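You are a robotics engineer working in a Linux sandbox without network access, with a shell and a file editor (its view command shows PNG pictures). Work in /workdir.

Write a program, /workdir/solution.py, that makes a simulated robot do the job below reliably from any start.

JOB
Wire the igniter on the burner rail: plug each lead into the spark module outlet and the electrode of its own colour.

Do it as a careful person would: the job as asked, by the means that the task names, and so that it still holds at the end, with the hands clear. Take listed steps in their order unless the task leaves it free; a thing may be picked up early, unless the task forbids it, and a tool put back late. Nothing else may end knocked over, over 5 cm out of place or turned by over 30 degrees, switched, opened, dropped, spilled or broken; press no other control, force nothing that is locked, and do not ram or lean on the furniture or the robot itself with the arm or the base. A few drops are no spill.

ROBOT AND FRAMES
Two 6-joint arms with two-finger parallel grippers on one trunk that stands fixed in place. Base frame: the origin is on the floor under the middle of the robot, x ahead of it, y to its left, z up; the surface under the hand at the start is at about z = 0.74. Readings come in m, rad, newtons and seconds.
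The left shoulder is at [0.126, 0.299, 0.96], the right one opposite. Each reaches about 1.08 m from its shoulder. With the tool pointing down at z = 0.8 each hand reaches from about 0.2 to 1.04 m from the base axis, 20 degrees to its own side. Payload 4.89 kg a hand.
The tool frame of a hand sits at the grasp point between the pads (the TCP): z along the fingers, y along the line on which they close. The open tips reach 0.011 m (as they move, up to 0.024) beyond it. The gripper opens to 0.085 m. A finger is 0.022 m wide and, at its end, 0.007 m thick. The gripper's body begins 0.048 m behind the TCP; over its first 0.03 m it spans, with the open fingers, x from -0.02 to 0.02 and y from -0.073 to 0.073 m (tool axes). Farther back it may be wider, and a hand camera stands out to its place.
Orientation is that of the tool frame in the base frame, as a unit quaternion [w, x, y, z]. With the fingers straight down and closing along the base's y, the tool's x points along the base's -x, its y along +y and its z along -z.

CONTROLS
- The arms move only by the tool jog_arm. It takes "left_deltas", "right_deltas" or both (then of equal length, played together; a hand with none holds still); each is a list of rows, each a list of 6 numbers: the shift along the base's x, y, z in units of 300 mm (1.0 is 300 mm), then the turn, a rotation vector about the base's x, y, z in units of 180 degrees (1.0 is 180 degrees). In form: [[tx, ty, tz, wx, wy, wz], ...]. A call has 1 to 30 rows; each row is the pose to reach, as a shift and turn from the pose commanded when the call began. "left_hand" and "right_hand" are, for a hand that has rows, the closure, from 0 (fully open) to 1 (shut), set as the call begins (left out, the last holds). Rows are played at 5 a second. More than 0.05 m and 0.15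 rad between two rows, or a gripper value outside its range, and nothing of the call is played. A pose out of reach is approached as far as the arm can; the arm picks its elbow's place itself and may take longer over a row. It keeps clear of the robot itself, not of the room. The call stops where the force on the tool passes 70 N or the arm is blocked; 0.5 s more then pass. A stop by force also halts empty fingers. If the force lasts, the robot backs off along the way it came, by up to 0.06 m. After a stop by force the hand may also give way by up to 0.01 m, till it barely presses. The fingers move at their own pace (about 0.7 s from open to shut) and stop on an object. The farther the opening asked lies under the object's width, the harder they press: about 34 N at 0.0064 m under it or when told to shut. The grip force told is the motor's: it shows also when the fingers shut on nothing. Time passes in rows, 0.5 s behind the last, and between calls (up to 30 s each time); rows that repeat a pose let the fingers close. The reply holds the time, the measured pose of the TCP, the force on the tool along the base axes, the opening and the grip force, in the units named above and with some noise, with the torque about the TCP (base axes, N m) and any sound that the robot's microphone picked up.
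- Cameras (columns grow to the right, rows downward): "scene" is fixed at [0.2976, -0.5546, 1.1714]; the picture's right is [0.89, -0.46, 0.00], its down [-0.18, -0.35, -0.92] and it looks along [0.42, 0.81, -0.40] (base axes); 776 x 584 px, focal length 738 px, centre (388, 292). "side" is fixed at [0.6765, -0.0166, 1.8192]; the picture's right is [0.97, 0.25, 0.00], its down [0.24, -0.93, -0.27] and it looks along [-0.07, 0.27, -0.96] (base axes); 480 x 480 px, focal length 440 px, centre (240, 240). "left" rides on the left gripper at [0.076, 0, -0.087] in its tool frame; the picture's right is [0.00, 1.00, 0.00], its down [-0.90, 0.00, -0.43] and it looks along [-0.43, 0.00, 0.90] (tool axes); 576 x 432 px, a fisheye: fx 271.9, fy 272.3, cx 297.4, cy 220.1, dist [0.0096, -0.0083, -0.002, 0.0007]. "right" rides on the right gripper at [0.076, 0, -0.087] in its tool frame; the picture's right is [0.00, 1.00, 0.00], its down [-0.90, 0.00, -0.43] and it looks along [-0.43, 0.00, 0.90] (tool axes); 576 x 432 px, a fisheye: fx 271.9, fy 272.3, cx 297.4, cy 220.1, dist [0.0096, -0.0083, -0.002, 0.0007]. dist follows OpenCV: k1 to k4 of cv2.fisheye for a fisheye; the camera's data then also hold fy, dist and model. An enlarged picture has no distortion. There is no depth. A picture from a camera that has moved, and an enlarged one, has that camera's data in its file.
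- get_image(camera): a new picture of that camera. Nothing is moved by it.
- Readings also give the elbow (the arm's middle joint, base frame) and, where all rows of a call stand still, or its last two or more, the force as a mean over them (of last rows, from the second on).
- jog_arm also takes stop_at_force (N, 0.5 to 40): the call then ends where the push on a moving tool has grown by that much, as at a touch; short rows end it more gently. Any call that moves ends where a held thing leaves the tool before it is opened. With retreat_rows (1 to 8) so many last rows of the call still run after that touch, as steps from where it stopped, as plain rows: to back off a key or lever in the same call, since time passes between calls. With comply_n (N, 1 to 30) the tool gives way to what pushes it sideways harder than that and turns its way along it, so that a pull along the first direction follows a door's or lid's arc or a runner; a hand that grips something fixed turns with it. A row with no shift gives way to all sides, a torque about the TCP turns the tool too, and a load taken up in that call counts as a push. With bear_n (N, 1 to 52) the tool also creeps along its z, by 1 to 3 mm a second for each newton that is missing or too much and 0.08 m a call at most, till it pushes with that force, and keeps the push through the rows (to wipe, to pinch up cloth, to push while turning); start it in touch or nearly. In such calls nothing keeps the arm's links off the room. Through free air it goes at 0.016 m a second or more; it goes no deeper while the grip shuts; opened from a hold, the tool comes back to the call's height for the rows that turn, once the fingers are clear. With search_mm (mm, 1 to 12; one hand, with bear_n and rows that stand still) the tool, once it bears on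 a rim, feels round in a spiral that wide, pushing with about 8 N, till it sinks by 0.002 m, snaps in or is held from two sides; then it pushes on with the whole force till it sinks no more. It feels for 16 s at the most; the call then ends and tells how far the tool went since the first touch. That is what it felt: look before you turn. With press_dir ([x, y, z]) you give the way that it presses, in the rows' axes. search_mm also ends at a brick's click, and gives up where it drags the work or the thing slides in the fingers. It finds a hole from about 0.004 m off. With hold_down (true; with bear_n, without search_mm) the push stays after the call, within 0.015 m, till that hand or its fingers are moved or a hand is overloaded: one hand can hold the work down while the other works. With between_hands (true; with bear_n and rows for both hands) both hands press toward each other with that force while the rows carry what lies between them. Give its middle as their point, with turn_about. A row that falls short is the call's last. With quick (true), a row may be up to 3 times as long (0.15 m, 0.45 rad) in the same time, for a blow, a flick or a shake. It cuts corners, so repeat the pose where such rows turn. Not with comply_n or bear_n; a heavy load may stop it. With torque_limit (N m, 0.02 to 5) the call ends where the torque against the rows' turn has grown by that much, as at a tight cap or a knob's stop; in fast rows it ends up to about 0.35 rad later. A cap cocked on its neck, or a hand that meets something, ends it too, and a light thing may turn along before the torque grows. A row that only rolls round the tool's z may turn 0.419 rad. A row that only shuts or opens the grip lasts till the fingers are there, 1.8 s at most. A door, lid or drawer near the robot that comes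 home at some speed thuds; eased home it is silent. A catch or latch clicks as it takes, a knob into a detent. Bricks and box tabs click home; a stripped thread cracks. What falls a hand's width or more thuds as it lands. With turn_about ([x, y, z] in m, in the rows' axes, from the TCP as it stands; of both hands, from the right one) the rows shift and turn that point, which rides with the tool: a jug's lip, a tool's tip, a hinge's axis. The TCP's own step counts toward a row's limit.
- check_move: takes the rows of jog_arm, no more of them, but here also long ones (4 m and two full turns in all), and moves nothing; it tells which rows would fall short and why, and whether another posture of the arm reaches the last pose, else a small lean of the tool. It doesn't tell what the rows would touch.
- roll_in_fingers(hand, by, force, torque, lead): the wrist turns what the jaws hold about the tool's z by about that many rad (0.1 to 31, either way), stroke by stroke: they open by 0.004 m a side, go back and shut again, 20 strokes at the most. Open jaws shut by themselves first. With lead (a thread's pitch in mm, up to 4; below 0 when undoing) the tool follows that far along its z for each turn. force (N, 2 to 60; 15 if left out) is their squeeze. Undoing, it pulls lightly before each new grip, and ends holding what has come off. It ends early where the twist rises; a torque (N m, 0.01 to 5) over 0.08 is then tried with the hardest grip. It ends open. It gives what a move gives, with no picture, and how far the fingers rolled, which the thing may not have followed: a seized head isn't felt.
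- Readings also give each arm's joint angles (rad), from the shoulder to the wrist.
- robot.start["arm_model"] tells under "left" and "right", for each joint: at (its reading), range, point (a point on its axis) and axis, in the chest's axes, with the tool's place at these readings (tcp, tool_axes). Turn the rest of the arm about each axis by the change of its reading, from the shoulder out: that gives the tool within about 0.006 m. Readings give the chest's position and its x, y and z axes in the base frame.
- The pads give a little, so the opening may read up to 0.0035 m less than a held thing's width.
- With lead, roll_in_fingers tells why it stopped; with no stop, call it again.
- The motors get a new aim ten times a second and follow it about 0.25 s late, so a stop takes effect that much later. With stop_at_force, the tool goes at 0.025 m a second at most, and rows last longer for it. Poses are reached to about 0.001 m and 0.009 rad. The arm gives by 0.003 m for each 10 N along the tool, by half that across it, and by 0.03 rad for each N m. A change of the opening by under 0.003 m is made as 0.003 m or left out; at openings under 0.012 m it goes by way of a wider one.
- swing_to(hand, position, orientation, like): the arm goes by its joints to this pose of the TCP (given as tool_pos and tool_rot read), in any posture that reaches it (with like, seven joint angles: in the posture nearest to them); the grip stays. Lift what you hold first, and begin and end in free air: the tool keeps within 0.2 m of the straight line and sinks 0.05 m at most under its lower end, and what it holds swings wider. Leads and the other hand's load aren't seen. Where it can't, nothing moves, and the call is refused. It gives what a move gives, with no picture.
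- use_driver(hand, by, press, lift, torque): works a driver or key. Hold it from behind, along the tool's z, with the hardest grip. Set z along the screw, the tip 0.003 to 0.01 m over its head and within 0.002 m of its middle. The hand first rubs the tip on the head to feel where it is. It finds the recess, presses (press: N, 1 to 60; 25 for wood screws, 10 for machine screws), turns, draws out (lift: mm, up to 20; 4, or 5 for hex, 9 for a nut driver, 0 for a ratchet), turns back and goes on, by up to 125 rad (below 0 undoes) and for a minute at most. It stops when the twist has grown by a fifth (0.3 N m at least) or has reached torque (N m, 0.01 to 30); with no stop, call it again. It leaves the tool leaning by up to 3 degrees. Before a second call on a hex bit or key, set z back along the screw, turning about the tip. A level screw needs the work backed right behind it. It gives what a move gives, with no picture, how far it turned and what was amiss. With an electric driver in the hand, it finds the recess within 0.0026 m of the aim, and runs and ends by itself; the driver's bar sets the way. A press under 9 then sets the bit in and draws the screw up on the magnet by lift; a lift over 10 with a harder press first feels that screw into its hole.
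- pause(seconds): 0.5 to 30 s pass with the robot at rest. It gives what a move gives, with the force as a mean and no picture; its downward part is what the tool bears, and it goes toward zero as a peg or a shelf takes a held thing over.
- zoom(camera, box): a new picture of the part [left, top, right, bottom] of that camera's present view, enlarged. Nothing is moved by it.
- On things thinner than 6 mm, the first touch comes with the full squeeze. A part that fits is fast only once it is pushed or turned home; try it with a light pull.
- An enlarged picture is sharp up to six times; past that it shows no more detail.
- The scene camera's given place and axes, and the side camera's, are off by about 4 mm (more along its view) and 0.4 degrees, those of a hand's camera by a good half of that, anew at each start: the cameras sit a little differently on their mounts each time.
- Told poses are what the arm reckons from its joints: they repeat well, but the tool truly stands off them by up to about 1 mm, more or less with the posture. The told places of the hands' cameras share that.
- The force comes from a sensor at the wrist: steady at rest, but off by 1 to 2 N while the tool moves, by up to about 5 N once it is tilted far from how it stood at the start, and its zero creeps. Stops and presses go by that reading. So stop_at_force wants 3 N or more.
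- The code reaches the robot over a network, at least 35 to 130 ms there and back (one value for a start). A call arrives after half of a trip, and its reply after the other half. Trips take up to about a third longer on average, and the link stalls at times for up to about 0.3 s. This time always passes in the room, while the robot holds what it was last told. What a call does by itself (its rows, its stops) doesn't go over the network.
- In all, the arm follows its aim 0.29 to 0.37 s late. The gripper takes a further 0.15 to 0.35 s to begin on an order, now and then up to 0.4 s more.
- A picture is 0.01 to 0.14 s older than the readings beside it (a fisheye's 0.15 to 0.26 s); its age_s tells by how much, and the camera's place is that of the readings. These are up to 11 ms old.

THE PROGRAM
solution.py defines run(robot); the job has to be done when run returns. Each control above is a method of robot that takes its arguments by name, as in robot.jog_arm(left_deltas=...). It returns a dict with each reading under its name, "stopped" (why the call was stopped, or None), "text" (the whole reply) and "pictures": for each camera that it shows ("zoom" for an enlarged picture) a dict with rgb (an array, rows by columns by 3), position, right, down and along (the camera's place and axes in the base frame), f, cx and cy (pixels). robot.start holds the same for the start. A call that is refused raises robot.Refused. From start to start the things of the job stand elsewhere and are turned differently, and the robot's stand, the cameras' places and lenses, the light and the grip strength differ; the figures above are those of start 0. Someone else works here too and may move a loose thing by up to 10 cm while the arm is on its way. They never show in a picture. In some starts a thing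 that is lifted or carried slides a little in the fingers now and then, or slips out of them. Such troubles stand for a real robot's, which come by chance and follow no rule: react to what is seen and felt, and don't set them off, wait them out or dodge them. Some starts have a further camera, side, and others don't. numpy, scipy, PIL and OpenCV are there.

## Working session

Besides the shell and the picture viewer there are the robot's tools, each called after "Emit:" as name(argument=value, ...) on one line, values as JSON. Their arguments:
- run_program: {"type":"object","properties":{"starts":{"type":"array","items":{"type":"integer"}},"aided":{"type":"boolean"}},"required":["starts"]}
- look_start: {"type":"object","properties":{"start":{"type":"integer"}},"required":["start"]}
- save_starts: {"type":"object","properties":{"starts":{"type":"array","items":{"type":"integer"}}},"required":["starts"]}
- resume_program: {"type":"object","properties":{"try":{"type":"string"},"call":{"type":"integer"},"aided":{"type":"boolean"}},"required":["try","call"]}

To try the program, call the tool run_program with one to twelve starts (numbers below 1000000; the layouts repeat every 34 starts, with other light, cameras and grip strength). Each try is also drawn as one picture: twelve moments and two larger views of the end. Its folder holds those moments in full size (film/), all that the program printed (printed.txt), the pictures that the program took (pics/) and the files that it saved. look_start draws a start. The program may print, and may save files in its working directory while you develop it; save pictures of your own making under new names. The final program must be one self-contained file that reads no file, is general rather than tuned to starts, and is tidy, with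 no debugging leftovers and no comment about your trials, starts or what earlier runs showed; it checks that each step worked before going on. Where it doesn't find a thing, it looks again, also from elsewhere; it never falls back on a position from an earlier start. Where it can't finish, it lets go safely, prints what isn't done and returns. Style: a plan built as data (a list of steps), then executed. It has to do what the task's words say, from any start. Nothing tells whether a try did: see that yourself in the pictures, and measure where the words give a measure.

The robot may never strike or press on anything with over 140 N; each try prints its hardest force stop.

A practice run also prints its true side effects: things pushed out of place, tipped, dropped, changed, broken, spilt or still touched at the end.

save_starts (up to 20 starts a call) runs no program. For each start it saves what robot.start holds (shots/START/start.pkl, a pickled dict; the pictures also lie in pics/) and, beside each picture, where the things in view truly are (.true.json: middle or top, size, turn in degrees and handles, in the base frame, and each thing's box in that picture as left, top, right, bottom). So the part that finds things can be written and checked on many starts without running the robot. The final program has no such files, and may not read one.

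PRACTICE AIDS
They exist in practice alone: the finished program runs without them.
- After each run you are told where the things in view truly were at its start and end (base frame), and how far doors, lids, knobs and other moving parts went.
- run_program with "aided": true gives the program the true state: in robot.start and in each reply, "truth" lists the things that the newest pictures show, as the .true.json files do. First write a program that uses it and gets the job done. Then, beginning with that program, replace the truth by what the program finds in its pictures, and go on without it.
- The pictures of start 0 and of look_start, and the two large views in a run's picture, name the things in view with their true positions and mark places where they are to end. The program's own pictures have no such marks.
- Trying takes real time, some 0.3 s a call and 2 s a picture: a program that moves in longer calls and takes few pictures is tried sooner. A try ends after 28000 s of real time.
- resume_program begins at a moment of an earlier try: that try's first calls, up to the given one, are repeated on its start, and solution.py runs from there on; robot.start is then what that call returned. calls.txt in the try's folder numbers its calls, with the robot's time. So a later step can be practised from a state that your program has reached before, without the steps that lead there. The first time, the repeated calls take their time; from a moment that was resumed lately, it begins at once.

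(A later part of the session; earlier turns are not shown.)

View /workdir/runs/049_start618/film.png

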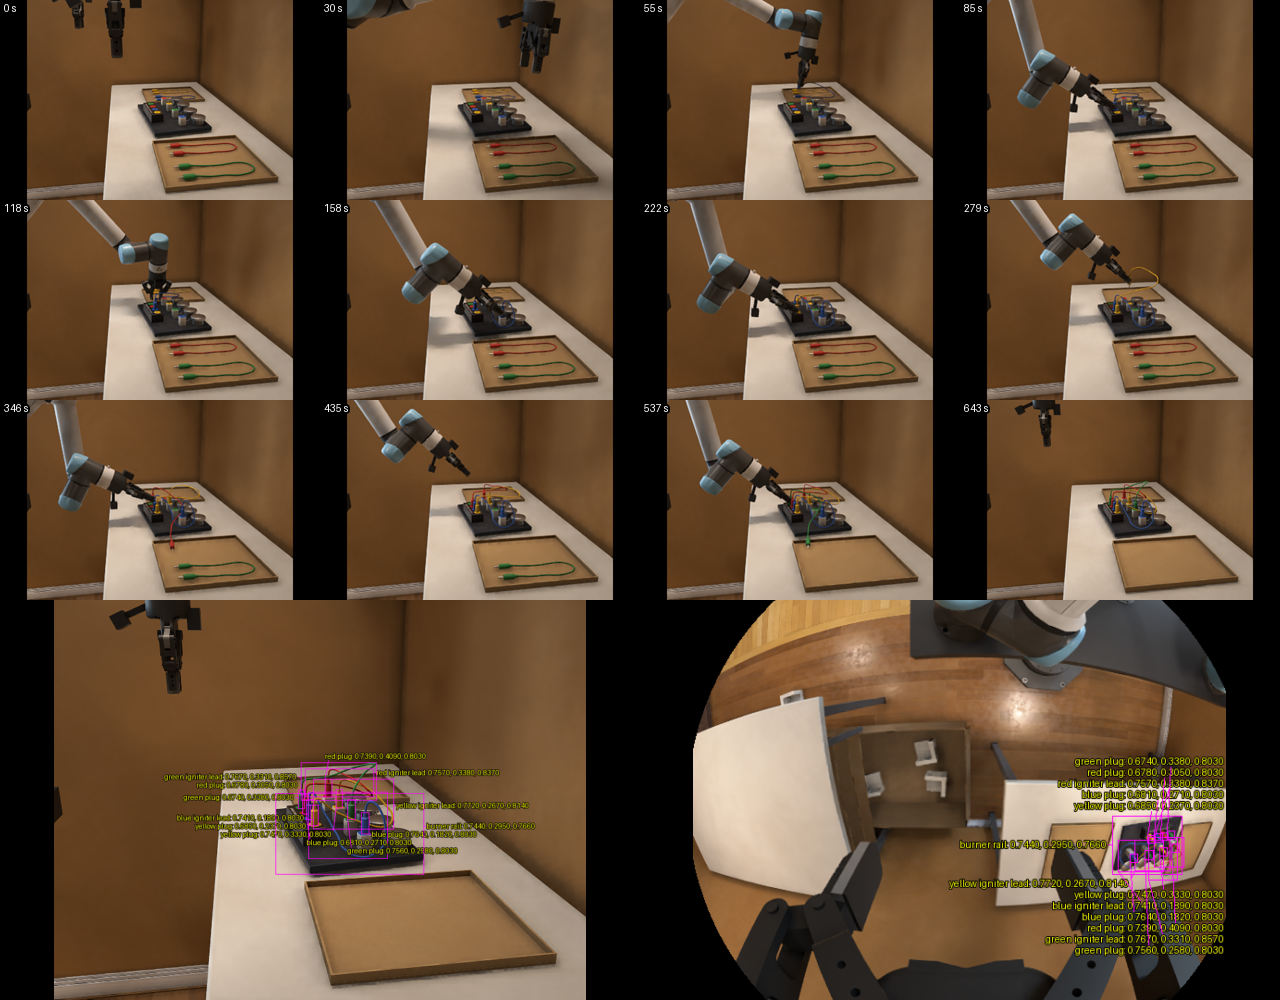

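Emit:
run_program(starts=[828,863,898,933,968,1003,1038,1073,1108,1143,1178])

```text
start 828: the program ran to its end; ended at 602 s after 287 calls; force stops 0; side effects: none; picture: runs/050_start828/film.png
truly, at the start (base frame, m): yellow igniter lead middle [0.75, 0.778, 0.746]; yellow plug middle [0.652, 0.827, 0.75], turned -104.0 degrees; yellow plug middle [0.641, 0.78, 0.75], turned -104.0 degrees; blue igniter lead middle [0.722, 0.666, 0.746]; blue plug middle [0.624, 0.714, 0.75], turned -104.0 degrees; blue plug middle [0.613, 0.668, 0.75], turned -104.0 degrees; red igniter lead middle [0.759, 0.1, 0.746]; red plug middle [0.659, 0.145, 0.75], turned -102.0 degrees; red plug middle [0.649, 0.098, 0.75], turned -102.0 degrees; green igniter lead middle [0.734, -0.014, 0.746]; green plug middle [0.635, 0.032, 0.75], turned -102.0 degrees; green plug middle [0.625, -0.015, 0.75], turned -102.0 degrees; second lead tray middle [0.715, 0.05, 0.747], turned -102.0 degrees
truly, at the end (base frame, m): yellow igniter lead middle [0.695, 0.355, 0.821]; yellow plug middle [0.682, 0.425, 0.803], turned -125.0 degrees; yellow plug middle [0.6, 0.344, 0.803], turned -101.0 degrees; blue igniter lead middle [0.672, 0.326, 0.809]; blue plug middle [0.666, 0.274, 0.803], turned -146.0 degrees; blue plug middle [0.604, 0.378, 0.803], turned -97.0 degrees; red igniter lead middle [0.694, 0.428, 0.835]; red plug middle [0.608, 0.412, 0.803], turned -100.0 degrees; red plug middle [0.69, 0.501, 0.803], turned -91.0 degrees; green igniter lead middle [0.702, 0.418, 0.851]; green plug middle [0.612, 0.446, 0.803], turned -103.0 degrees; green plug middle [0.674, 0.349, 0.803], turned -87.0 degrees; burner rail middle [0.671, 0.388, 0.766], turned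 -96.0 degrees
All four leads are plugged in at both ends.

start 863: the program ran to its end; ended at 601 s after 292 calls; force stops 0; side effects: none; picture: runs/050_start863/film.png
truly, at the start (base frame, m): yellow igniter lead middle [0.847, 0.709, 0.746]; yellow plug middle [0.759, 0.774, 0.75], turned -114.0 degrees; yellow plug middle [0.74, 0.73, 0.75], turned -114.0 degrees; blue igniter lead middle [0.801, 0.603, 0.746]; blue plug middle [0.713, 0.667, 0.75], turned -114.0 degrees; blue plug middle [0.693, 0.623, 0.75], turned -114.0 degrees; red igniter lead middle [0.775, 0.075, 0.746]; red plug middle [0.667, 0.093, 0.75], turned -87.0 degrees; red plug middle [0.67, 0.045, 0.75], turned -87.0 degrees; green igniter lead middle [0.781, -0.041, 0.746]; green plug middle [0.674, -0.023, 0.75], turned -87.0 degrees; green plug middle [0.677, -0.071, 0.75], turned -87.0 degrees; second lead tray middle [0.746, 0.015, 0.747], turned -87.0 degrees; burner rail middle [0.696, 0.33, 0.766], turned -91.0 degrees; first lead tray middle [0.794, 0.669, 0.747], turned -114.0 degrees
truly, at the end (base frame, m): yellow igniter lead middle [0.715, 0.293, 0.814]; yellow plug middle [0.703, 0.368, 0.803], turned -140.0 degrees; yellow plug middle [0.629, 0.28, 0.803], turned -83.0 degrees; blue igniter lead middle [0.66, 0.224, 0.804]; blue plug middle [0.701, 0.216, 0.803], turned -133.0 degrees; blue plug middle [0.63, 0.314, 0.803], turned -93.0 degrees; red igniter lead middle [0.713, 0.413, 0.829]; red plug middle [0.631, 0.348, 0.803], turned -85.0 degrees; red plug middle [0.704, 0.444, 0.803], turned -83.0 degrees; green igniter lead middle [0.722, 0.358, 0.862]; green plug middle [0.631, 0.382, 0.803], turned -91.0 degrees; green plug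 middle [0.702, 0.292, 0.803], turned -102.0 degrees; burner rail middle [0.696, 0.33, 0.766], turned -91.0 degrees
All four leads are plugged in at both ends.

start 898: the program ran to its end; ended at 598 s after 293 calls; force stops 0; side effects: none; picture: runs/050_start898/film.png
truly, at the start (base frame, m): yellow igniter lead middle [0.826, 0.763, 0.746]; yellow plug middle [0.724, 0.801, 0.75], turned -98.0 degrees; yellow plug middle [0.717, 0.753, 0.75], turned -98.0 degrees; blue igniter lead middle [0.81, 0.648, 0.746]; blue plug middle [0.708, 0.686, 0.75], turned -98.0 degrees; blue plug middle [0.701, 0.638, 0.75], turned -98.0 degrees; red igniter lead middle [0.762, 0.122, 0.746]; red plug middle [0.653, 0.112, 0.75], turned -72.0 degrees; red plug middle [0.668, 0.067, 0.75], turned -72.0 degrees; green igniter lead middle [0.797, 0.011, 0.746]; green plug middle [0.689, 0.002, 0.75], turned -72.0 degrees; green plug middle [0.703, -0.044, 0.75], turned -72.0 degrees; second lead tray middle [0.749, 0.057, 0.747], turned -72.0 degrees; burner rail middle [0.671, 0.394, 0.766], turned -94.0 degrees; first lead tray middle [0.786, 0.709, 0.747], turned -98.0 degrees
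truly, at the end (base frame, m): yellow igniter lead middle [0.695, 0.36, 0.819]; yellow plug middle [0.681, 0.431, 0.803], turned -109.0 degrees; yellow plug middle [0.602, 0.348, 0.803], turned -92.0 degrees; blue igniter lead middle [0.677, 0.302, 0.82]; blue plug middle [0.67, 0.28, 0.803], turned -105.0 degrees; blue plug middle [0.605, 0.382, 0.803], turned -95.0 degrees; red igniter lead middle [0.691, 0.431, 0.837]; red plug middle [0.608, 0.416, 0.803], turned -95.0 degrees; red plug middle [0.687, 0.507, 0.803], turned -140.0 degrees; green igniter lead middle [0.694, 0.419, 0.869]; green plug middle [0.61, 0.45, 0.803], turned -93.0 degrees; green plug middle [0.675, 0.356, 0.803], turned -162.0 degrees; burner rail middle [0.671, 0.394, 0.766], turned -94.0 degrees
All four leads are plugged in at both ends.

start 933: the program ran to its end; ended at 535 s after 262 calls; force stops 0; side effects: none; picture: runs/050_start933/film.png
truly, at the start (base frame, m): yellow igniter lead middle [0.833, 0.785, 0.746]; yellow plug middle [0.735, 0.834, 0.75], turned -104.0 degrees; yellow plug middle [0.723, 0.788, 0.75], turned -104.0 degrees; blue igniter lead middle [0.804, 0.673, 0.746]; blue plug middle [0.707, 0.722, 0.75], turned -104.0 degrees; blue plug middle [0.695, 0.675, 0.75], turned -104.0 degrees; red igniter lead middle [0.826, 0.114, 0.746]; red plug middle [0.717, 0.121, 0.75], turned -81.0 degrees; red plug middle [0.725, 0.074, 0.75], turned -81.0 degrees; green igniter lead middle [0.844, 0.0, 0.746]; green plug middle [0.735, 0.007, 0.75], turned -81.0 degrees; green plug middle [0.743, -0.041, 0.75], turned -81.0 degrees; second lead tray middle [0.803, 0.052, 0.747], turned -81.0 degrees; burner rail middle [0.679, 0.386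, 0.766], turned -95.0 degrees
truly, at the end (base frame, m): yellow igniter lead middle [0.706, 0.364, 0.823]; yellow plug middle [0.689, 0.423, 0.803], turned -93.0 degrees; yellow plug middle [0.611, 0.34, 0.803], turned -101.0 degrees; blue igniter lead middle [0.655, 0.284, 0.81]; blue plug middle [0.677, 0.272, 0.803], turned -121.0 degrees; blue plug middle [0.613, 0.374, 0.803], turned -94.0 degrees; red igniter lead middle [0.704, 0.431, 0.833]; red plug middle [0.616, 0.408, 0.803], turned -95.0 degrees; red plug middle [0.695, 0.499, 0.803], turned -85.0 degrees; green igniter lead middle [0.697, 0.352, 0.812]; green plug middle [0.619, 0.442, 0.803], turned -95.0 degrees; green plug middle [0.691, 0.2, 0.75], turned 2.0 degrees; burner rail middle [0.679, 0.386, 0.766], turned -95.0 degrees; first lead tray middle [0.787, 0.737, 0.747], turned -104.0 degrees
green electrode: row 1 steps farther than a row can; nothing moved
green electrode: row 1 steps farther than a row can; nothing moved
green electrode: row 1 steps farther than a row can; nothing moved
green electrode: row 1 steps farther than a row can; nothing moved
green electrode: row 1 steps farther than a row can; nothing moved
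green electrode: row 1 steps farther than a row can; nothing moved
green electrode: row 1 steps farther than a row can; nothing moved
Stopped early: row 1 steps farther than a row can; nothing moved
Not plugged in: green electrode

start 968: the program ran to its end; ended at 615 s after 289 calls; force stops 0; side effects: none; picture: runs/050_start968/film.png
truly, at the start (base frame, m): yellow igniter lead middle [0.729, 0.673, 0.746]; yellow plug middle [0.629, 0.718, 0.75], turned -101.0 degrees; yellow plug middle [0.619, 0.671, 0.75], turned -101.0 degrees; blue igniter lead middle [0.705, 0.56, 0.746]; blue plug middle [0.606, 0.604, 0.75], turned -101.0 degrees; blue plug middle [0.596, 0.557, 0.75], turned -101.0 degrees; red igniter lead middle [0.744, 0.002, 0.746]; red plug middle [0.635, 0.006, 0.75], turned -79.0 degrees; red plug middle [0.644, -0.041, 0.75], turned -79.0 degrees; green igniter lead middle [0.765, -0.112, 0.746]; green plug middle [0.656, -0.108, 0.75], turned -79.0 degrees; green plug middle [0.665, -0.155, 0.75], turned -79.0 degrees; second lead tray middle [0.723, -0.061, 0.747], turned -79.0 degrees; burner rail middle [0.693, 0.283, 0.766], turned -92.0 degrees; first lead tray middle [0.685, 0.623, 0.747], turned -101.0 degrees
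truly, at the end (base frame, m): yellow igniter lead middle [0.719, 0.245, 0.831]; yellow plug middle [0.701, 0.321, 0.803], turned -123.0 degrees; yellow plug middle [0.626, 0.234, 0.803], turned -91.0 degrees; blue igniter lead middle [0.703, 0.231, 0.815]; blue plug middle [0.696, 0.169, 0.803], turned -143.0 degrees; blue plug middle [0.627, 0.268, 0.803], turned -85.0 degrees; red igniter lead middle [0.711, 0.324, 0.84]; red plug middle [0.628, 0.302, 0.803], turned -98.0 degrees; red plug middle [0.703, 0.397, 0.803], turned -62.0 degrees; green igniter lead middle [0.72, 0.313, 0.859]; green plug middle [0.629, 0.336, 0.803], turned -96.0 degrees; green plug middle [0.699, 0.245, 0.803], turned -100.0 degrees; burner rail middle [0.693, 0.283, 0.766], turned -92.0 degrees
All four leads are plugged in at both ends.

start 1003: the program ran to its end; ended at 659 s after 315 calls; force stops 0; side effects: none; picture: runs/050_start1003/film.png
truly, at the start (base frame, m): yellow igniter lead middle [0.76, 0.682, 0.746]; yellow plug middle [0.652, 0.694, 0.75], turned -84.0 degrees; yellow plug middle [0.657, 0.646, 0.75], turned -84.0 degrees; blue igniter lead middle [0.773, 0.567, 0.746]; blue plug middle [0.665, 0.579, 0.75], turned -84.0 degrees; blue plug middle [0.67, 0.531, 0.75], turned -84.0 degrees; red igniter lead middle [0.73, 0.011, 0.746]; red plug middle [0.621, 0.01, 0.75], turned -77.0 degrees; red plug middle [0.632, -0.036, 0.75], turned -77.0 degrees; green igniter lead middle [0.756, -0.102, 0.746]; green plug middle [0.647, -0.103, 0.75], turned -77.0 degrees; green plug middle [0.658, -0.149, 0.75], turned -77.0 degrees; second lead tray middle [0.711, -0.053, 0.747], turned -77.0 degrees; first lead tray middle [0.734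, 0.621, 0.747], turned -84.0 degrees; burner rail middle [0.742, 0.3, 0.766], turned -89.0 degrees
truly, at the end (base frame, m): yellow igniter lead middle [0.767, 0.262, 0.829]; yellow plug middle [0.749, 0.338, 0.803], turned -129.0 degrees; yellow plug middle [0.677, 0.248, 0.803], turned -86.0 degrees; blue igniter lead middle [0.747, 0.228, 0.811]; blue plug middle [0.75, 0.186, 0.803], turned -131.0 degrees; blue plug middle [0.677, 0.282, 0.803], turned -82.0 degrees; red igniter lead middle [0.758, 0.345, 0.844]; red plug middle [0.677, 0.316, 0.803], turned -86.0 degrees; red plug middle [0.748, 0.414, 0.803], turned -57.0 degrees; green igniter lead middle [0.766, 0.336, 0.858]; green plug middle [0.677, 0.35, 0.803], turned -80.0 degrees; green plug middle [0.75, 0.262, 0.803], turned -34.0 degrees; burner rail middle [0.742, 0.3, 0.766], turned -89.0 degrees
All four leads are plugged in at both ends.

start 1038: the program ran to its end; ended at 592 s after 287 calls; force stops 0; side effects: none; picture: runs/050_start1038/film.png
truly, at the start (base frame, m): yellow igniter lead middle [0.733, 0.758, 0.746]; yellow plug middle [0.631, 0.798, 0.75], turned -98.0 degrees; yellow plug middle [0.624, 0.75, 0.75], turned -98.0 degrees; blue igniter lead middle [0.716, 0.644, 0.746]; blue plug middle [0.615, 0.683, 0.75], turned -98.0 degrees; blue plug middle [0.608, 0.635, 0.75], turned -98.0 degrees; red igniter lead middle [0.755, 0.087, 0.746]; red plug middle [0.65, 0.117, 0.75], turned -93.0 degrees; red plug middle [0.648, 0.069, 0.75], turned -93.0 degrees; green igniter lead middle [0.748, -0.029, 0.746]; green plug middle [0.643, 0.001, 0.75], turned -93.0 degrees; green plug middle [0.641, -0.047, 0.75], turned -93.0 degrees;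 second lead tray middle [0.719, 0.03, 0.747], turned -93.0 degrees; first lead tray middle [0.693, 0.706, 0.747], turned -98.0 degrees
truly, at the end (base frame, m): yellow igniter lead middle [0.717, 0.349, 0.825]; yellow plug middle [0.698, 0.421, 0.803], turned -131.0 degrees; yellow plug middle [0.625, 0.333, 0.803], turned -86.0 degrees; blue igniter lead middle [0.696, 0.315, 0.81]; blue plug middle [0.696, 0.269, 0.803], turned -136.0 degrees; blue plug middle [0.625, 0.367, 0.803], turned -94.0 degrees; red igniter lead middle [0.708, 0.425, 0.838]; red plug middle [0.626, 0.401, 0.803], turned -91.0 degrees; red plug middle [0.698, 0.497, 0.803], turned -55.0 degrees; green igniter lead middle [0.715, 0.413, 0.863]; green plug middle [0.626, 0.435, 0.803], turned -91.0 degrees; green plug middle [0.697, 0.345, 0.803], turned -86.0 degrees; burner rail middle [0.69, 0.384, 0.766], turned -91.0 degrees
All four leads are plugged in at both ends.

start 1073: the program ran to its end; ended at 603 s after 290 calls; force stops 0; side effects: none; picture: runs/050_start1073/film.png
truly, at the start (base frame, m): yellow igniter lead middle [0.717, 0.785, 0.746]; yellow plug middle [0.608, 0.79, 0.75], turned -80.0 degrees; yellow plug middle [0.616, 0.743, 0.75], turned -80.0 degrees; blue igniter lead middle [0.737, 0.671, 0.746]; blue plug middle [0.628, 0.676, 0.75], turned -80.0 degrees; blue plug middle [0.637, 0.628, 0.75], turned -80.0 degrees; red igniter lead middle [0.746, 0.1, 0.746]; red plug middle [0.64, 0.126, 0.75], turned -91.0 degrees; red plug middle [0.639, 0.078, 0.75], turned -91.0 degrees; green igniter lead middle [0.743, -0.016, 0.746]; green plug middle [0.638, 0.01, 0.75], turned -91.0 degrees; green plug middle [0.637, -0.038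, 0.75], turned -91.0 degrees; burner rail middle [0.669, 0.383, 0.766], turned -84.0 degrees; second lead tray middle [0.712, 0.043, 0.747], turned -91.0 degrees; first lead tray middle [0.695, 0.722, 0.747], turned -80.0 degrees
truly, at the end (base frame, m): yellow igniter lead middle [0.697, 0.353, 0.816]; yellow plug middle [0.672, 0.421, 0.803], turned -121.0 degrees; yellow plug middle [0.61, 0.325, 0.803], turned -86.0 degrees; blue igniter lead middle [0.688, 0.307, 0.81]; blue plug middle [0.689, 0.27, 0.803], turned -84.0 degrees; blue plug middle [0.606, 0.359, 0.803], turned -86.0 degrees; red igniter lead middle [0.682, 0.425, 0.836]; red plug middle [0.603, 0.393, 0.803], turned -83.0 degrees; red plug middle [0.664, 0.497, 0.803], turned -57.0 degrees; green igniter lead middle [0.69, 0.418, 0.862]; green plug middle [0.599, 0.426, 0.803], turned -83.0 degrees; green plug middle [0.681, 0.346, 0.803], turned -75.0 degrees; burner rail middle [0.669, 0.383, 0.766], turned -84.0 degrees
All four leads are plugged in at both ends.

start 1108: the program ran to its end; ended at 635 s after 300 calls; force stops 0; side effects: none; picture: runs/050_start1108/film.png
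truly, at the start (base frame, m): yellow igniter lead middle [0.704, 0.754, 0.746]; yellow plug middle [0.595, 0.761, 0.75], turned -81.0 degrees; yellow plug middle [0.603, 0.713, 0.75], turned -81.0 degrees; blue igniter lead middle [0.722, 0.64, 0.746]; blue plug middle [0.614, 0.646, 0.75], turned -81.0 degrees; blue plug middle [0.621, 0.599, 0.75], turned -81.0 degrees; red igniter lead middle [0.761, 0.095, 0.746]; red plug middle [0.659, 0.135, 0.75], turned -99.0 degrees; red plug middle [0.652, 0.087, 0.75], turned -99.0 degrees; green igniter lead middle [0.743, -0.02, 0.746]; green plug middle [0.641, 0.02, 0.75], turned -99.0 degrees; green plug middle [0.634, -0.027, 0.75], turned -99.0 degrees; second lead tray middle [0.72, 0.043, 0.747], turned -99.0 degrees; first lead tray middle [0.681, 0.692, 0.747], turned -81.0 degrees
truly, at the end (base frame, m): yellow igniter lead middle [0.779, 0.339, 0.83]; yellow plug middle [0.758, 0.412, 0.803], turned -134.0 degrees; yellow plug middle [0.687, 0.322, 0.803], turned -80.0 degrees; blue igniter lead middle [0.762, 0.33, 0.815]; blue plug middle [0.76, 0.26, 0.803], turned -134.0 degrees; blue plug middle [0.687, 0.356, 0.803], turned -89.0 degrees; red igniter lead middle [0.767, 0.416, 0.843]; red plug middle [0.686, 0.39, 0.803], turned -86.0 degrees; red plug middle [0.757, 0.488, 0.803], turned -45.0 degrees; green igniter lead middle [0.776, 0.407, 0.859]; green plug middle [0.686, 0.424, 0.803], turned -91.0 degrees; green plug middle [0.759, 0.336, 0.803], turned -75.0 degrees; burner rail middle [0.751, 0.374, 0.766], turned -89.0 degrees
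All four leads are plugged in at both ends.

start 1143: the program ran to its end; ended at 588 s after 288 calls; force stops 0; side effects: none; picture: runs/050_start1143/film.png
truly, at the start (base frame, m): yellow igniter lead middle [0.707, 0.801, 0.746]; yellow plug middle [0.6, 0.821, 0.75], turned -88.0 degrees; yellow plug middle [0.601, 0.774, 0.75], turned -88.0 degrees; blue igniter lead middle [0.71, 0.685, 0.746]; blue plug middle [0.603, 0.706, 0.75], turned -88.0 degrees; blue plug middle [0.605, 0.658, 0.75], turned -88.0 degrees; red igniter lead middle [0.722, 0.122, 0.746]; red plug middle [0.616, 0.146, 0.75], turned -90.0 degrees; red plug middle [0.616, 0.098, 0.75], turned -90.0 degrees; green igniter lead middle [0.722, 0.006, 0.746]; green plug middle [0.616, 0.03, 0.75], turned -90.0 degrees; green plug middle [0.615, -0.018, 0.75], turned -90.0 degrees; second lead tray middle [0.69, 0.064, 0.747], turned -90.0 degrees; burner rail middle [0.706, 0.392, 0.766], turned -80.0 degrees
truly, at the end (base frame, m): yellow igniter lead middle [0.735, 0.36, 0.818]; yellow plug middle [0.706, 0.43, 0.803], turned -131.0 degrees; yellow plug middle [0.651, 0.33, 0.803], turned -89.0 degrees; blue igniter lead middle [0.732, 0.317, 0.809]; blue plug middle [0.733, 0.281, 0.803], turned -96.0 degrees; blue plug middle [0.645, 0.364, 0.803], turned -81.0 degrees; red igniter lead middle [0.714, 0.439, 0.843]; red plug middle [0.639, 0.397, 0.803], turned -85.0 degrees; red plug middle [0.693, 0.505, 0.803], turned -35.0 degrees; green igniter lead middle [0.725, 0.428, 0.858]; green plug middle [0.633, 0.431, 0.803], turned -80.0 degrees; green plug middle [0.72, 0.355, 0.803], turned -62.0 degrees; burner rail middle [0.706, 0.392, 0.766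], turned -80.0 degrees
All four leads are plugged in at both ends.

start 1178: the program ran to its end; ended at 696 s after 320 calls; force stops 0; side effects: none; picture: runs/050_start1178/film.png
truly, at the start (base frame, m): yellow igniter lead middle [0.796, 0.723, 0.746]; yellow plug middle [0.709, 0.788, 0.75], turned -114.0 degrees; yellow plug middle [0.689, 0.745, 0.75], turned -114.0 degrees; blue igniter lead middle [0.748, 0.618, 0.746]; blue plug middle [0.661, 0.683, 0.75], turned -114.0 degrees; blue plug middle [0.642, 0.639, 0.75], turned -114.0 degrees; red igniter lead middle [0.822, 0.094, 0.746]; red plug middle [0.714, 0.108, 0.75], turned -85.0 degrees; red plug middle [0.717, 0.061, 0.75], turned -85.0 degrees; green igniter lead middle [0.831, -0.022, 0.746]; green plug middle [0.723, -0.007, 0.75], turned -85.0 degrees; green plug middle [0.727, -0.055, 0.75], turned -85.0 degrees; second lead tray middle [0.794, 0.033, 0.747], turned -85.0 degrees; first lead tray middle [0.743, 0.683, 0.747], turned -114.0 degrees; burner rail middle [0.757, 0.335, 0.766], turned -89.0 degrees
truly, at the end (base frame, m): yellow igniter lead middle [0.787, 0.303, 0.828]; yellow plug middle [0.763, 0.374, 0.803], turned -130.0 degrees; yellow plug middle [0.692, 0.283, 0.803], turned -84.0 degrees; blue igniter lead middle [0.769, 0.292, 0.815]; blue plug middle [0.766, 0.222, 0.803], turned -133.0 degrees; blue plug middle [0.692, 0.317, 0.803], turned -89.0 degrees; red igniter lead middle [0.775, 0.376, 0.84]; red plug middle [0.691, 0.351, 0.803], turned -86.0 degrees; red plug middle [0.761, 0.449, 0.803], turned -82.0 degrees; green igniter lead middle [0.782, 0.366, 0.864]; green plug middle [0.691, 0.385, 0.803], turned -85.0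 degrees; green plug middle [0.765, 0.297, 0.803], turned -96.0 degrees; burner rail middle [0.757, 0.335, 0.766], turned -89.0 degrees
green electrode: the fingers met something above the plug
All four leads are plugged in at both ends.
```

```bash
cd /workdir && ls runs/050_start933 runs/050_start933/pics | tail -12; tail -22 runs/050_start933/calls.txt; cat runs/050_start933/printed.txt | head -3; cat dev/exp_tail.py
```

```text
253_left.json
253_left.png
254_zoom.json
254_zoom.png
256_zoom.json
256_zoom.png
259_zoom.json
259_zoom.png
271_zoom.json
271_zoom.png
272_zoom.json
272_zoom.png
232 498.9 s zoom
233 499.0 s zoom
234 500.0 s jog_arm
235 503.0 s jog_arm
236 509.0 s jog_arm
237 510.2 s jog_arm
238 511.3 s jog_arm
239 513.1 s jog_arm
240 516.0 s jog_arm
241 517.0 s jog_arm
242 517.9 s jog_arm
243 519.2 s jog_arm
244 524.7 s jog_arm
245 526.6 s jog_arm
246 527.6 s jog_arm
247 528.6 s jog_arm
248 529.7 s jog_arm
249 530.7 s jog_arm
250 531.8 s jog_arm
251 532.8 s jog_arm
252 533.8 s jog_arm
253 534.9 s jog_arm
green electrode: row 1 steps farther than a row can; nothing moved
green electrode: row 1 steps farther than a row can; nothing moved
green electrode: row 1 steps farther than a row can; nothing moved

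def _look(robot,p):
    d=robot.get_image(camera='scene')['pictures']['scene']
    l=np.array([d['right'],d['down'],d['along']])@(p-d['position']); u,v=d['cx']+d['f']*l[0]/l[2],d['cy']+d['f']*l[1]/l[2]
    h=d['f']*0.2/l[2]; H,W=d['rgb'].shape[:2]
    r=robot.zoom(camera='scene',box=[int(max(u-h,0)),int(max(v-h,0)),int(min(u+h,W)),int(min(v+h,H))])
    return r['pictures']['zoom']['rgb']
_IM=[]
def _say(arm,tag,ok,pic=True):
    print(tag,ok,np.round(arm.measured[0],3),arm.reading('ft_force'),round(arm.gap,4),[l for l in arm.reply['text'].split('\n') if 'heard' in l])
    if pic:
        im=cv2.resize(_look(arm.robot,np.array([0.72,0.25,0.9])),(520,390))[:,:,::-1].copy(); cv2.putText(im,tag,(5,20),0,0.6,(255,255,255),2); _IM.append(im)
def _done():
    while len(_IM)%3: _IM.append(_IM[0]*0)
    cv2.imwrite('exp.png',np.vstack([np.hstack(_IM[i:i+3]) for i in range(0,len(_IM),3)]))
def _arm(robot):
    import pickle
    s=pickle.load(open('/workdir/dev/start323.pkl','rb')) if 'arm_model' not in robot.start else None
    if s: 
        for k in ('arm_model','chest position','chest axes'): robot.start.setdefault(k,s[k])
    return Arm(robot,'left')
def _level(arm):
    rv=Rotation.from_matrix(arm.pose.axes@arm.axes.T).as_rotvec(); n=int(np.linalg.norm(rv)/0.1)+1
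    print('roll',rv)
    arm.jog([np.r_[0,0,0,rv*k/n/np.pi] for k in range(1,n+1)]); arm.trust_readings()
```

View /workdir/runs/050_start933/film.png

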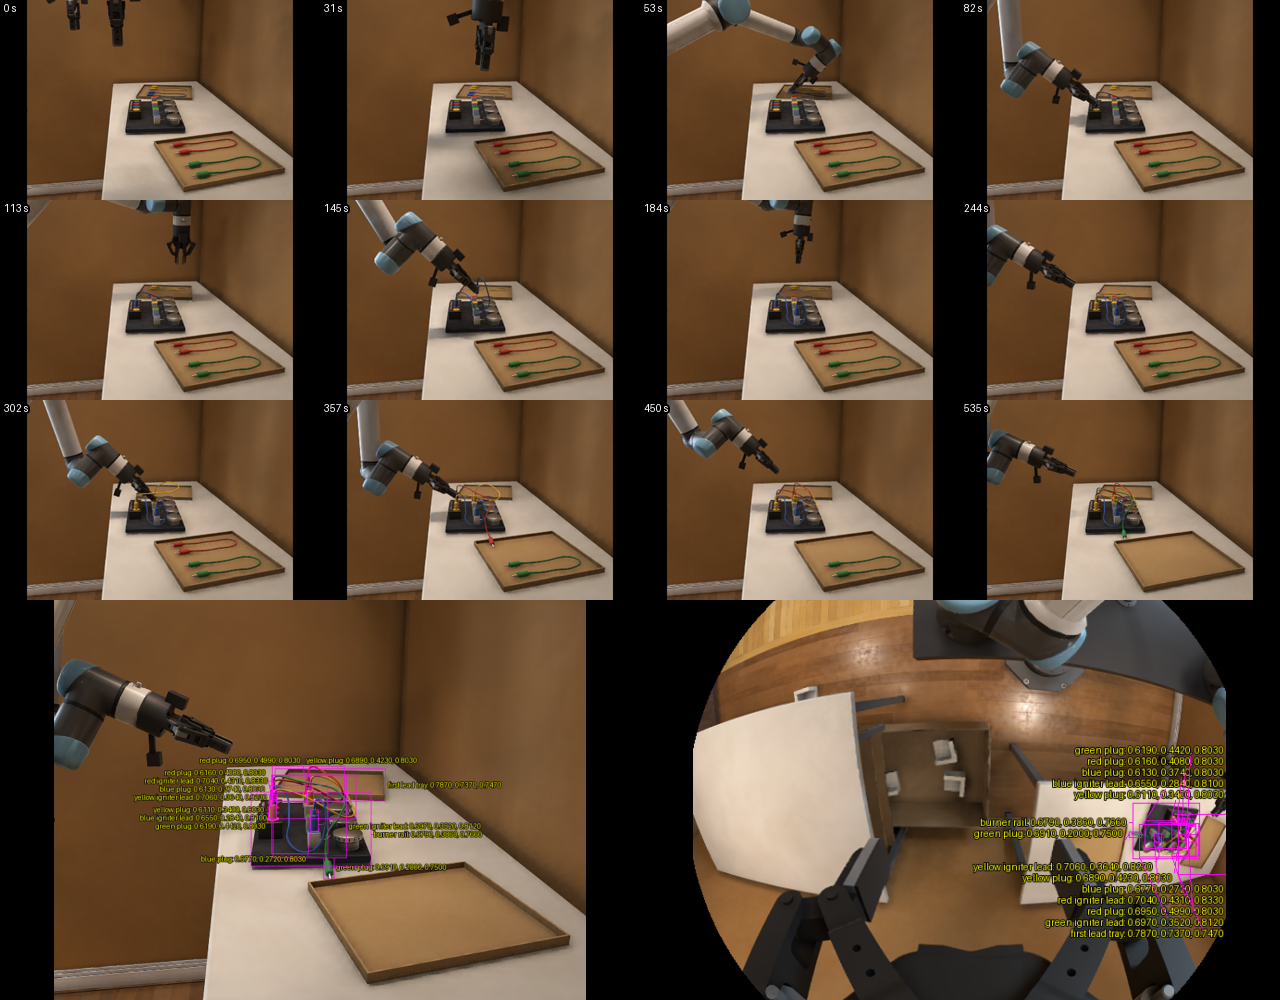

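```bash
cd /workdir && ls && wc -l src/*.py && cat src/e_arm.py
```

```text
__pycache__
build.sh
dev
m1.png
m2.png
pics
runs
shots
solution.py
src
start0
summ.py
   83 src/a_head.py
  100 src/b_picture.py
  149 src/c_rail.py
  179 src/d_plug.py
  186 src/e_arm.py
  161 src/f_bench.py
  495 src/g_job.py
 1353 total


# ---------------------------------------------------------------- the arm

class Trouble(Exception):
    """A step did not work out."""


class Stuck(Trouble):
    """It is no use to try the step again at once."""


class Misfit(Trouble):
    """Things at the rail are not as they were thought to be."""


@dataclass
class Pose:
    """A place of the TCP. The fingers lean by pitch from straight down towards the heading yaw."""
    position: np.ndarray
    yaw: float
    pitch: float

    @cached_property
    def axes(self):
        return yawed(self.yaw) @ turn([0.0, -self.pitch, 0.0]) * [-1.0, 1.0, -1.0]

    def shifted(self, shift):
        return Pose(self.position + shift, self.yaw, self.pitch)

    def at_height(self, z):
        return self.shifted((z - self.position[2]) * UP)

    def blend(self, goal, share):
        return Pose(self.position + share * (goal.position - self.position),
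                    self.yaw + share * (goal.yaw - self.yaw), self.pitch + share * (goal.pitch - self.pitch))

    def way_to(self, goal, step=0.04, angle=0.13):
        turning = np.hypot(goal.yaw - self.yaw, goal.pitch - self.pitch)
        count = int(max(np.linalg.norm(goal.position - self.position) / step, turning / angle)) + 1
        return [self.blend(goal, k / count) for k in range(1, count + 1)]

    def to_base(self, plug):
        return Plug(self.position + self.axes @ plug.front, self.axes @ plug.axis)

    def to_tool(self, plug):
        return Plug((plug.front - self.position) @ self.axes, plug.axis @ self.axes)


class Arm:
    def __init__(self, robot, side):
        self.robot, self.side, self.reply = robot, side, robot.start
        model = robot.start["arm_model"][side]
        chest, chest_axes = np.array(robot.start["chest position"]), np.array(robot.start["chest axes"])
        self.turning = [k for k, (low, high) in enumerate(model["range"]) if high > low]
        self.zero, self.limits, points, axes = (np.array(model[key])[self.turning]
                                                for key in ("at", "range", "point", "axis"))
        self.points = chest + np.r_[points, [model["tcp"]]] @ chest_axes
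        self.joint_axes = unit(axes @ chest_axes)
        self.tool_axes = (np.array(model["tool_axes"]) @ chest_axes).T
        self.trust_readings()

    def reading(self, name):
        return np.array(self.reply[f"{self.side}_{name}"])

    @property
    def measured(self):
        return self.reading("tool_pos"), Rotation.from_quat(np.roll(self.reading("tool_rot"), -1)).as_matrix()

    @property
    def gap(self):
        return float(self.reading("finger_gap"))

    def trust_readings(self):
        position, self.axes = self.measured
        yaw = np.arctan2(-self.axes[0, 1], self.axes[1, 1])
        self.pose = self.unwound(Pose(position, yaw, np.arctan2(-self.axes[2, 0], -self.axes[2, 2])))

    def unwound(self, pose):
        """The same pose with its yaw within half a turn of the arm's own bearing."""
        x, y, _ = pose.position - self.points[1]
        bearing = np.arctan2(y, x)
        return Pose(pose.position, bearing + wrapped(pose.yaw - bearing), pose.pitch)

    def chain(self, angles):
        """The joints' points with the TCP, the joints' axes and the tool's axes."""
        total, points, axes = np.eye(3), [self.points[0]], []
        turns = turn(self.joint_axes * (angles - self.zero)[:, None])
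        for axis, link, own in zip(self.joint_axes, np.diff(self.points, axis=0), turns):
            axes.append(total @ axis)
            total = total @ own
            points.append(points[-1] + total @ link)
        return np.array(points), np.array(axes), total @ self.tool_axes

    def joints_at(self, goal):
        """Where the joints are once the arm has gone to a pose, or None if it is out of easy reach."""
        angles = self.reading("joint angles")[self.turning]
        way = self.pose.way_to(self.unwound(goal), 0.06, 0.25)
        for pose in way + way[-1:] * 6:
            points, axes, tool_axes = self.chain(angles)
            miss = np.r_[pose.position - points[-1], 0.3 * Rotation.from_matrix(pose.axes @ tool_axes.T).as_rotvec()]
            slopes = np.c_[np.cross(axes, points[-1] - points[:-1]), 0.3 * axes].T
            change = np.linalg.solve(slopes.T @ slopes + 1e-4 * np.eye(len(angles)), slopes.T @ miss)
            angles = np.clip(angles + np.clip(change, -0.4, 0.4), *(self.limits + [0.05, -0.05]).T)
        return points if np.linalg.norm(miss) < 0.0005 and angles[2] > 0.3 else None

    def jog(self, rows, opening=None, **options):
        if opening is not None:
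            options[f"{self.side}_hand"] = 1 - opening / FULL_OPENING
        self.reply = self.robot.jog_arm(**{f"{self.side}_deltas": np.array(rows).tolist()}, **options)
        return not self.reply["stopped"]

    def move(self, goal, opening=None, guard=None, rest=0, step=0.04):
        """Go straight to a pose and stay for rest rows. False if a push of guard N or the like stops it."""
        return self.follow(self.pose.way_to(self.unwound(goal), step), opening, guard, rest)

    def follow(self, way, opening=None, guard=None, rest=0):
        self.straighten()
        way = way + way[-1:] * rest
        options = {"stop_at_force": guard} if guard else {}
        # The force reading drifts as the tool tilts, so a guarded tilt is made in short calls.
        count = 4 if guard and abs(way[-1].pitch - self.pose.pitch) > 0.5 else 22
        for first in range(0, len(way), count):
            part = way[first:first + count]
            rows = [np.r_[(pose.position - self.pose.position) / 0.3,
                          Rotation.from_matrix(pose.axes @ self.axes.T).as_rotvec() / np.pi] for pose in part]
            if not self.jog(rows, opening, **options):
                self.trust_readings()
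                return False
            self.pose, self.axes = part[-1], part[-1].axes
        if np.linalg.norm(self.measured[0] - self.pose.position) > (0.002 if rest else 0.015):
            self.trust_readings()
        return True

    def straighten(self):
        """Take out a sideways lean, which a stop may have left and a Pose cannot tell."""
        lean = Rotation.from_matrix(self.pose.axes @ self.axes.T).as_rotvec()
        if (angle := np.linalg.norm(lean)) > 0.018:
            self.jog(np.linspace(0, np.r_[0, 0, 0, lean / np.pi], int(angle / 0.13) + 2)[1:])
            self.axes = self.pose.axes

    def grip(self, opening):
        self.jog(np.zeros((1, 6)), opening)

    def press(self, force, **options):
        """Press straight down and ease off again. Tells whether something snapped in."""
        before = self.reading("ft_force")[2]
        self.jog(np.zeros((11, 6)), bear_n=force, press_dir=[0, 0, -1], **options)
        snapped = "heard: snap" in self.reply["text"]
        for _ in range(3):
            if not self.reply["stopped"] and (load := self.reading("ft_force")[2] - before) > 1.5:
                self.jog([[0, 0, GIVE * load / 0.3, 0, 0, 0]])
        self.trust_readings()
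        return snapped


class Eye:
    """The camera on an arm's hand."""

    def __init__(self, arm):
        self.arm, self.white, self.error = arm, None, np.zeros(6)
        self.lens = Picture(arm.robot.start["pictures"][arm.side])
        position, axes = arm.measured
        self.lens.position, self.lens.axes = (self.lens.position - position) @ axes, self.lens.axes @ axes

    def viewpoint(self, target, distance, yaw, pitch, aside=0.0):
        """The pose that shows a point just clear of the fingers, aside of them by that slope."""
        pose = Pose(target, yaw, pitch)
        return pose.shifted(-pose.axes @ (self.lens.position + distance * unit(np.array([-0.18, aside, 1.0]))))

    def develop(self, data):
        if self.white is None:
            self.white = table_white(data["rgb"])
        return Picture(data, self.white).remount(self.arm.measured[1], self.error)

    def whole(self):
        return self.develop(self.arm.robot.get_image(camera=self.arm.side)["pictures"][self.arm.side])

    def close(self, target, radius):
        """An enlarged picture of what lies within a radius of a point."""
        position, axes = self.arm.measured
        local = (target - position) @ axes
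        half = np.clip(self.lens.focal[0] * np.arctan(radius / np.linalg.norm(local - self.lens.position)), 48, 150)
        middle = np.clip(self.lens.project(local), half, np.array(self.lens.rgb.shape[1::-1]) - half)
        box = [int(edge) for edge in np.r_[middle - half, middle + half]]
        return self.develop(self.arm.robot.zoom(camera=self.arm.side, box=box)["pictures"]["zoom"])
```

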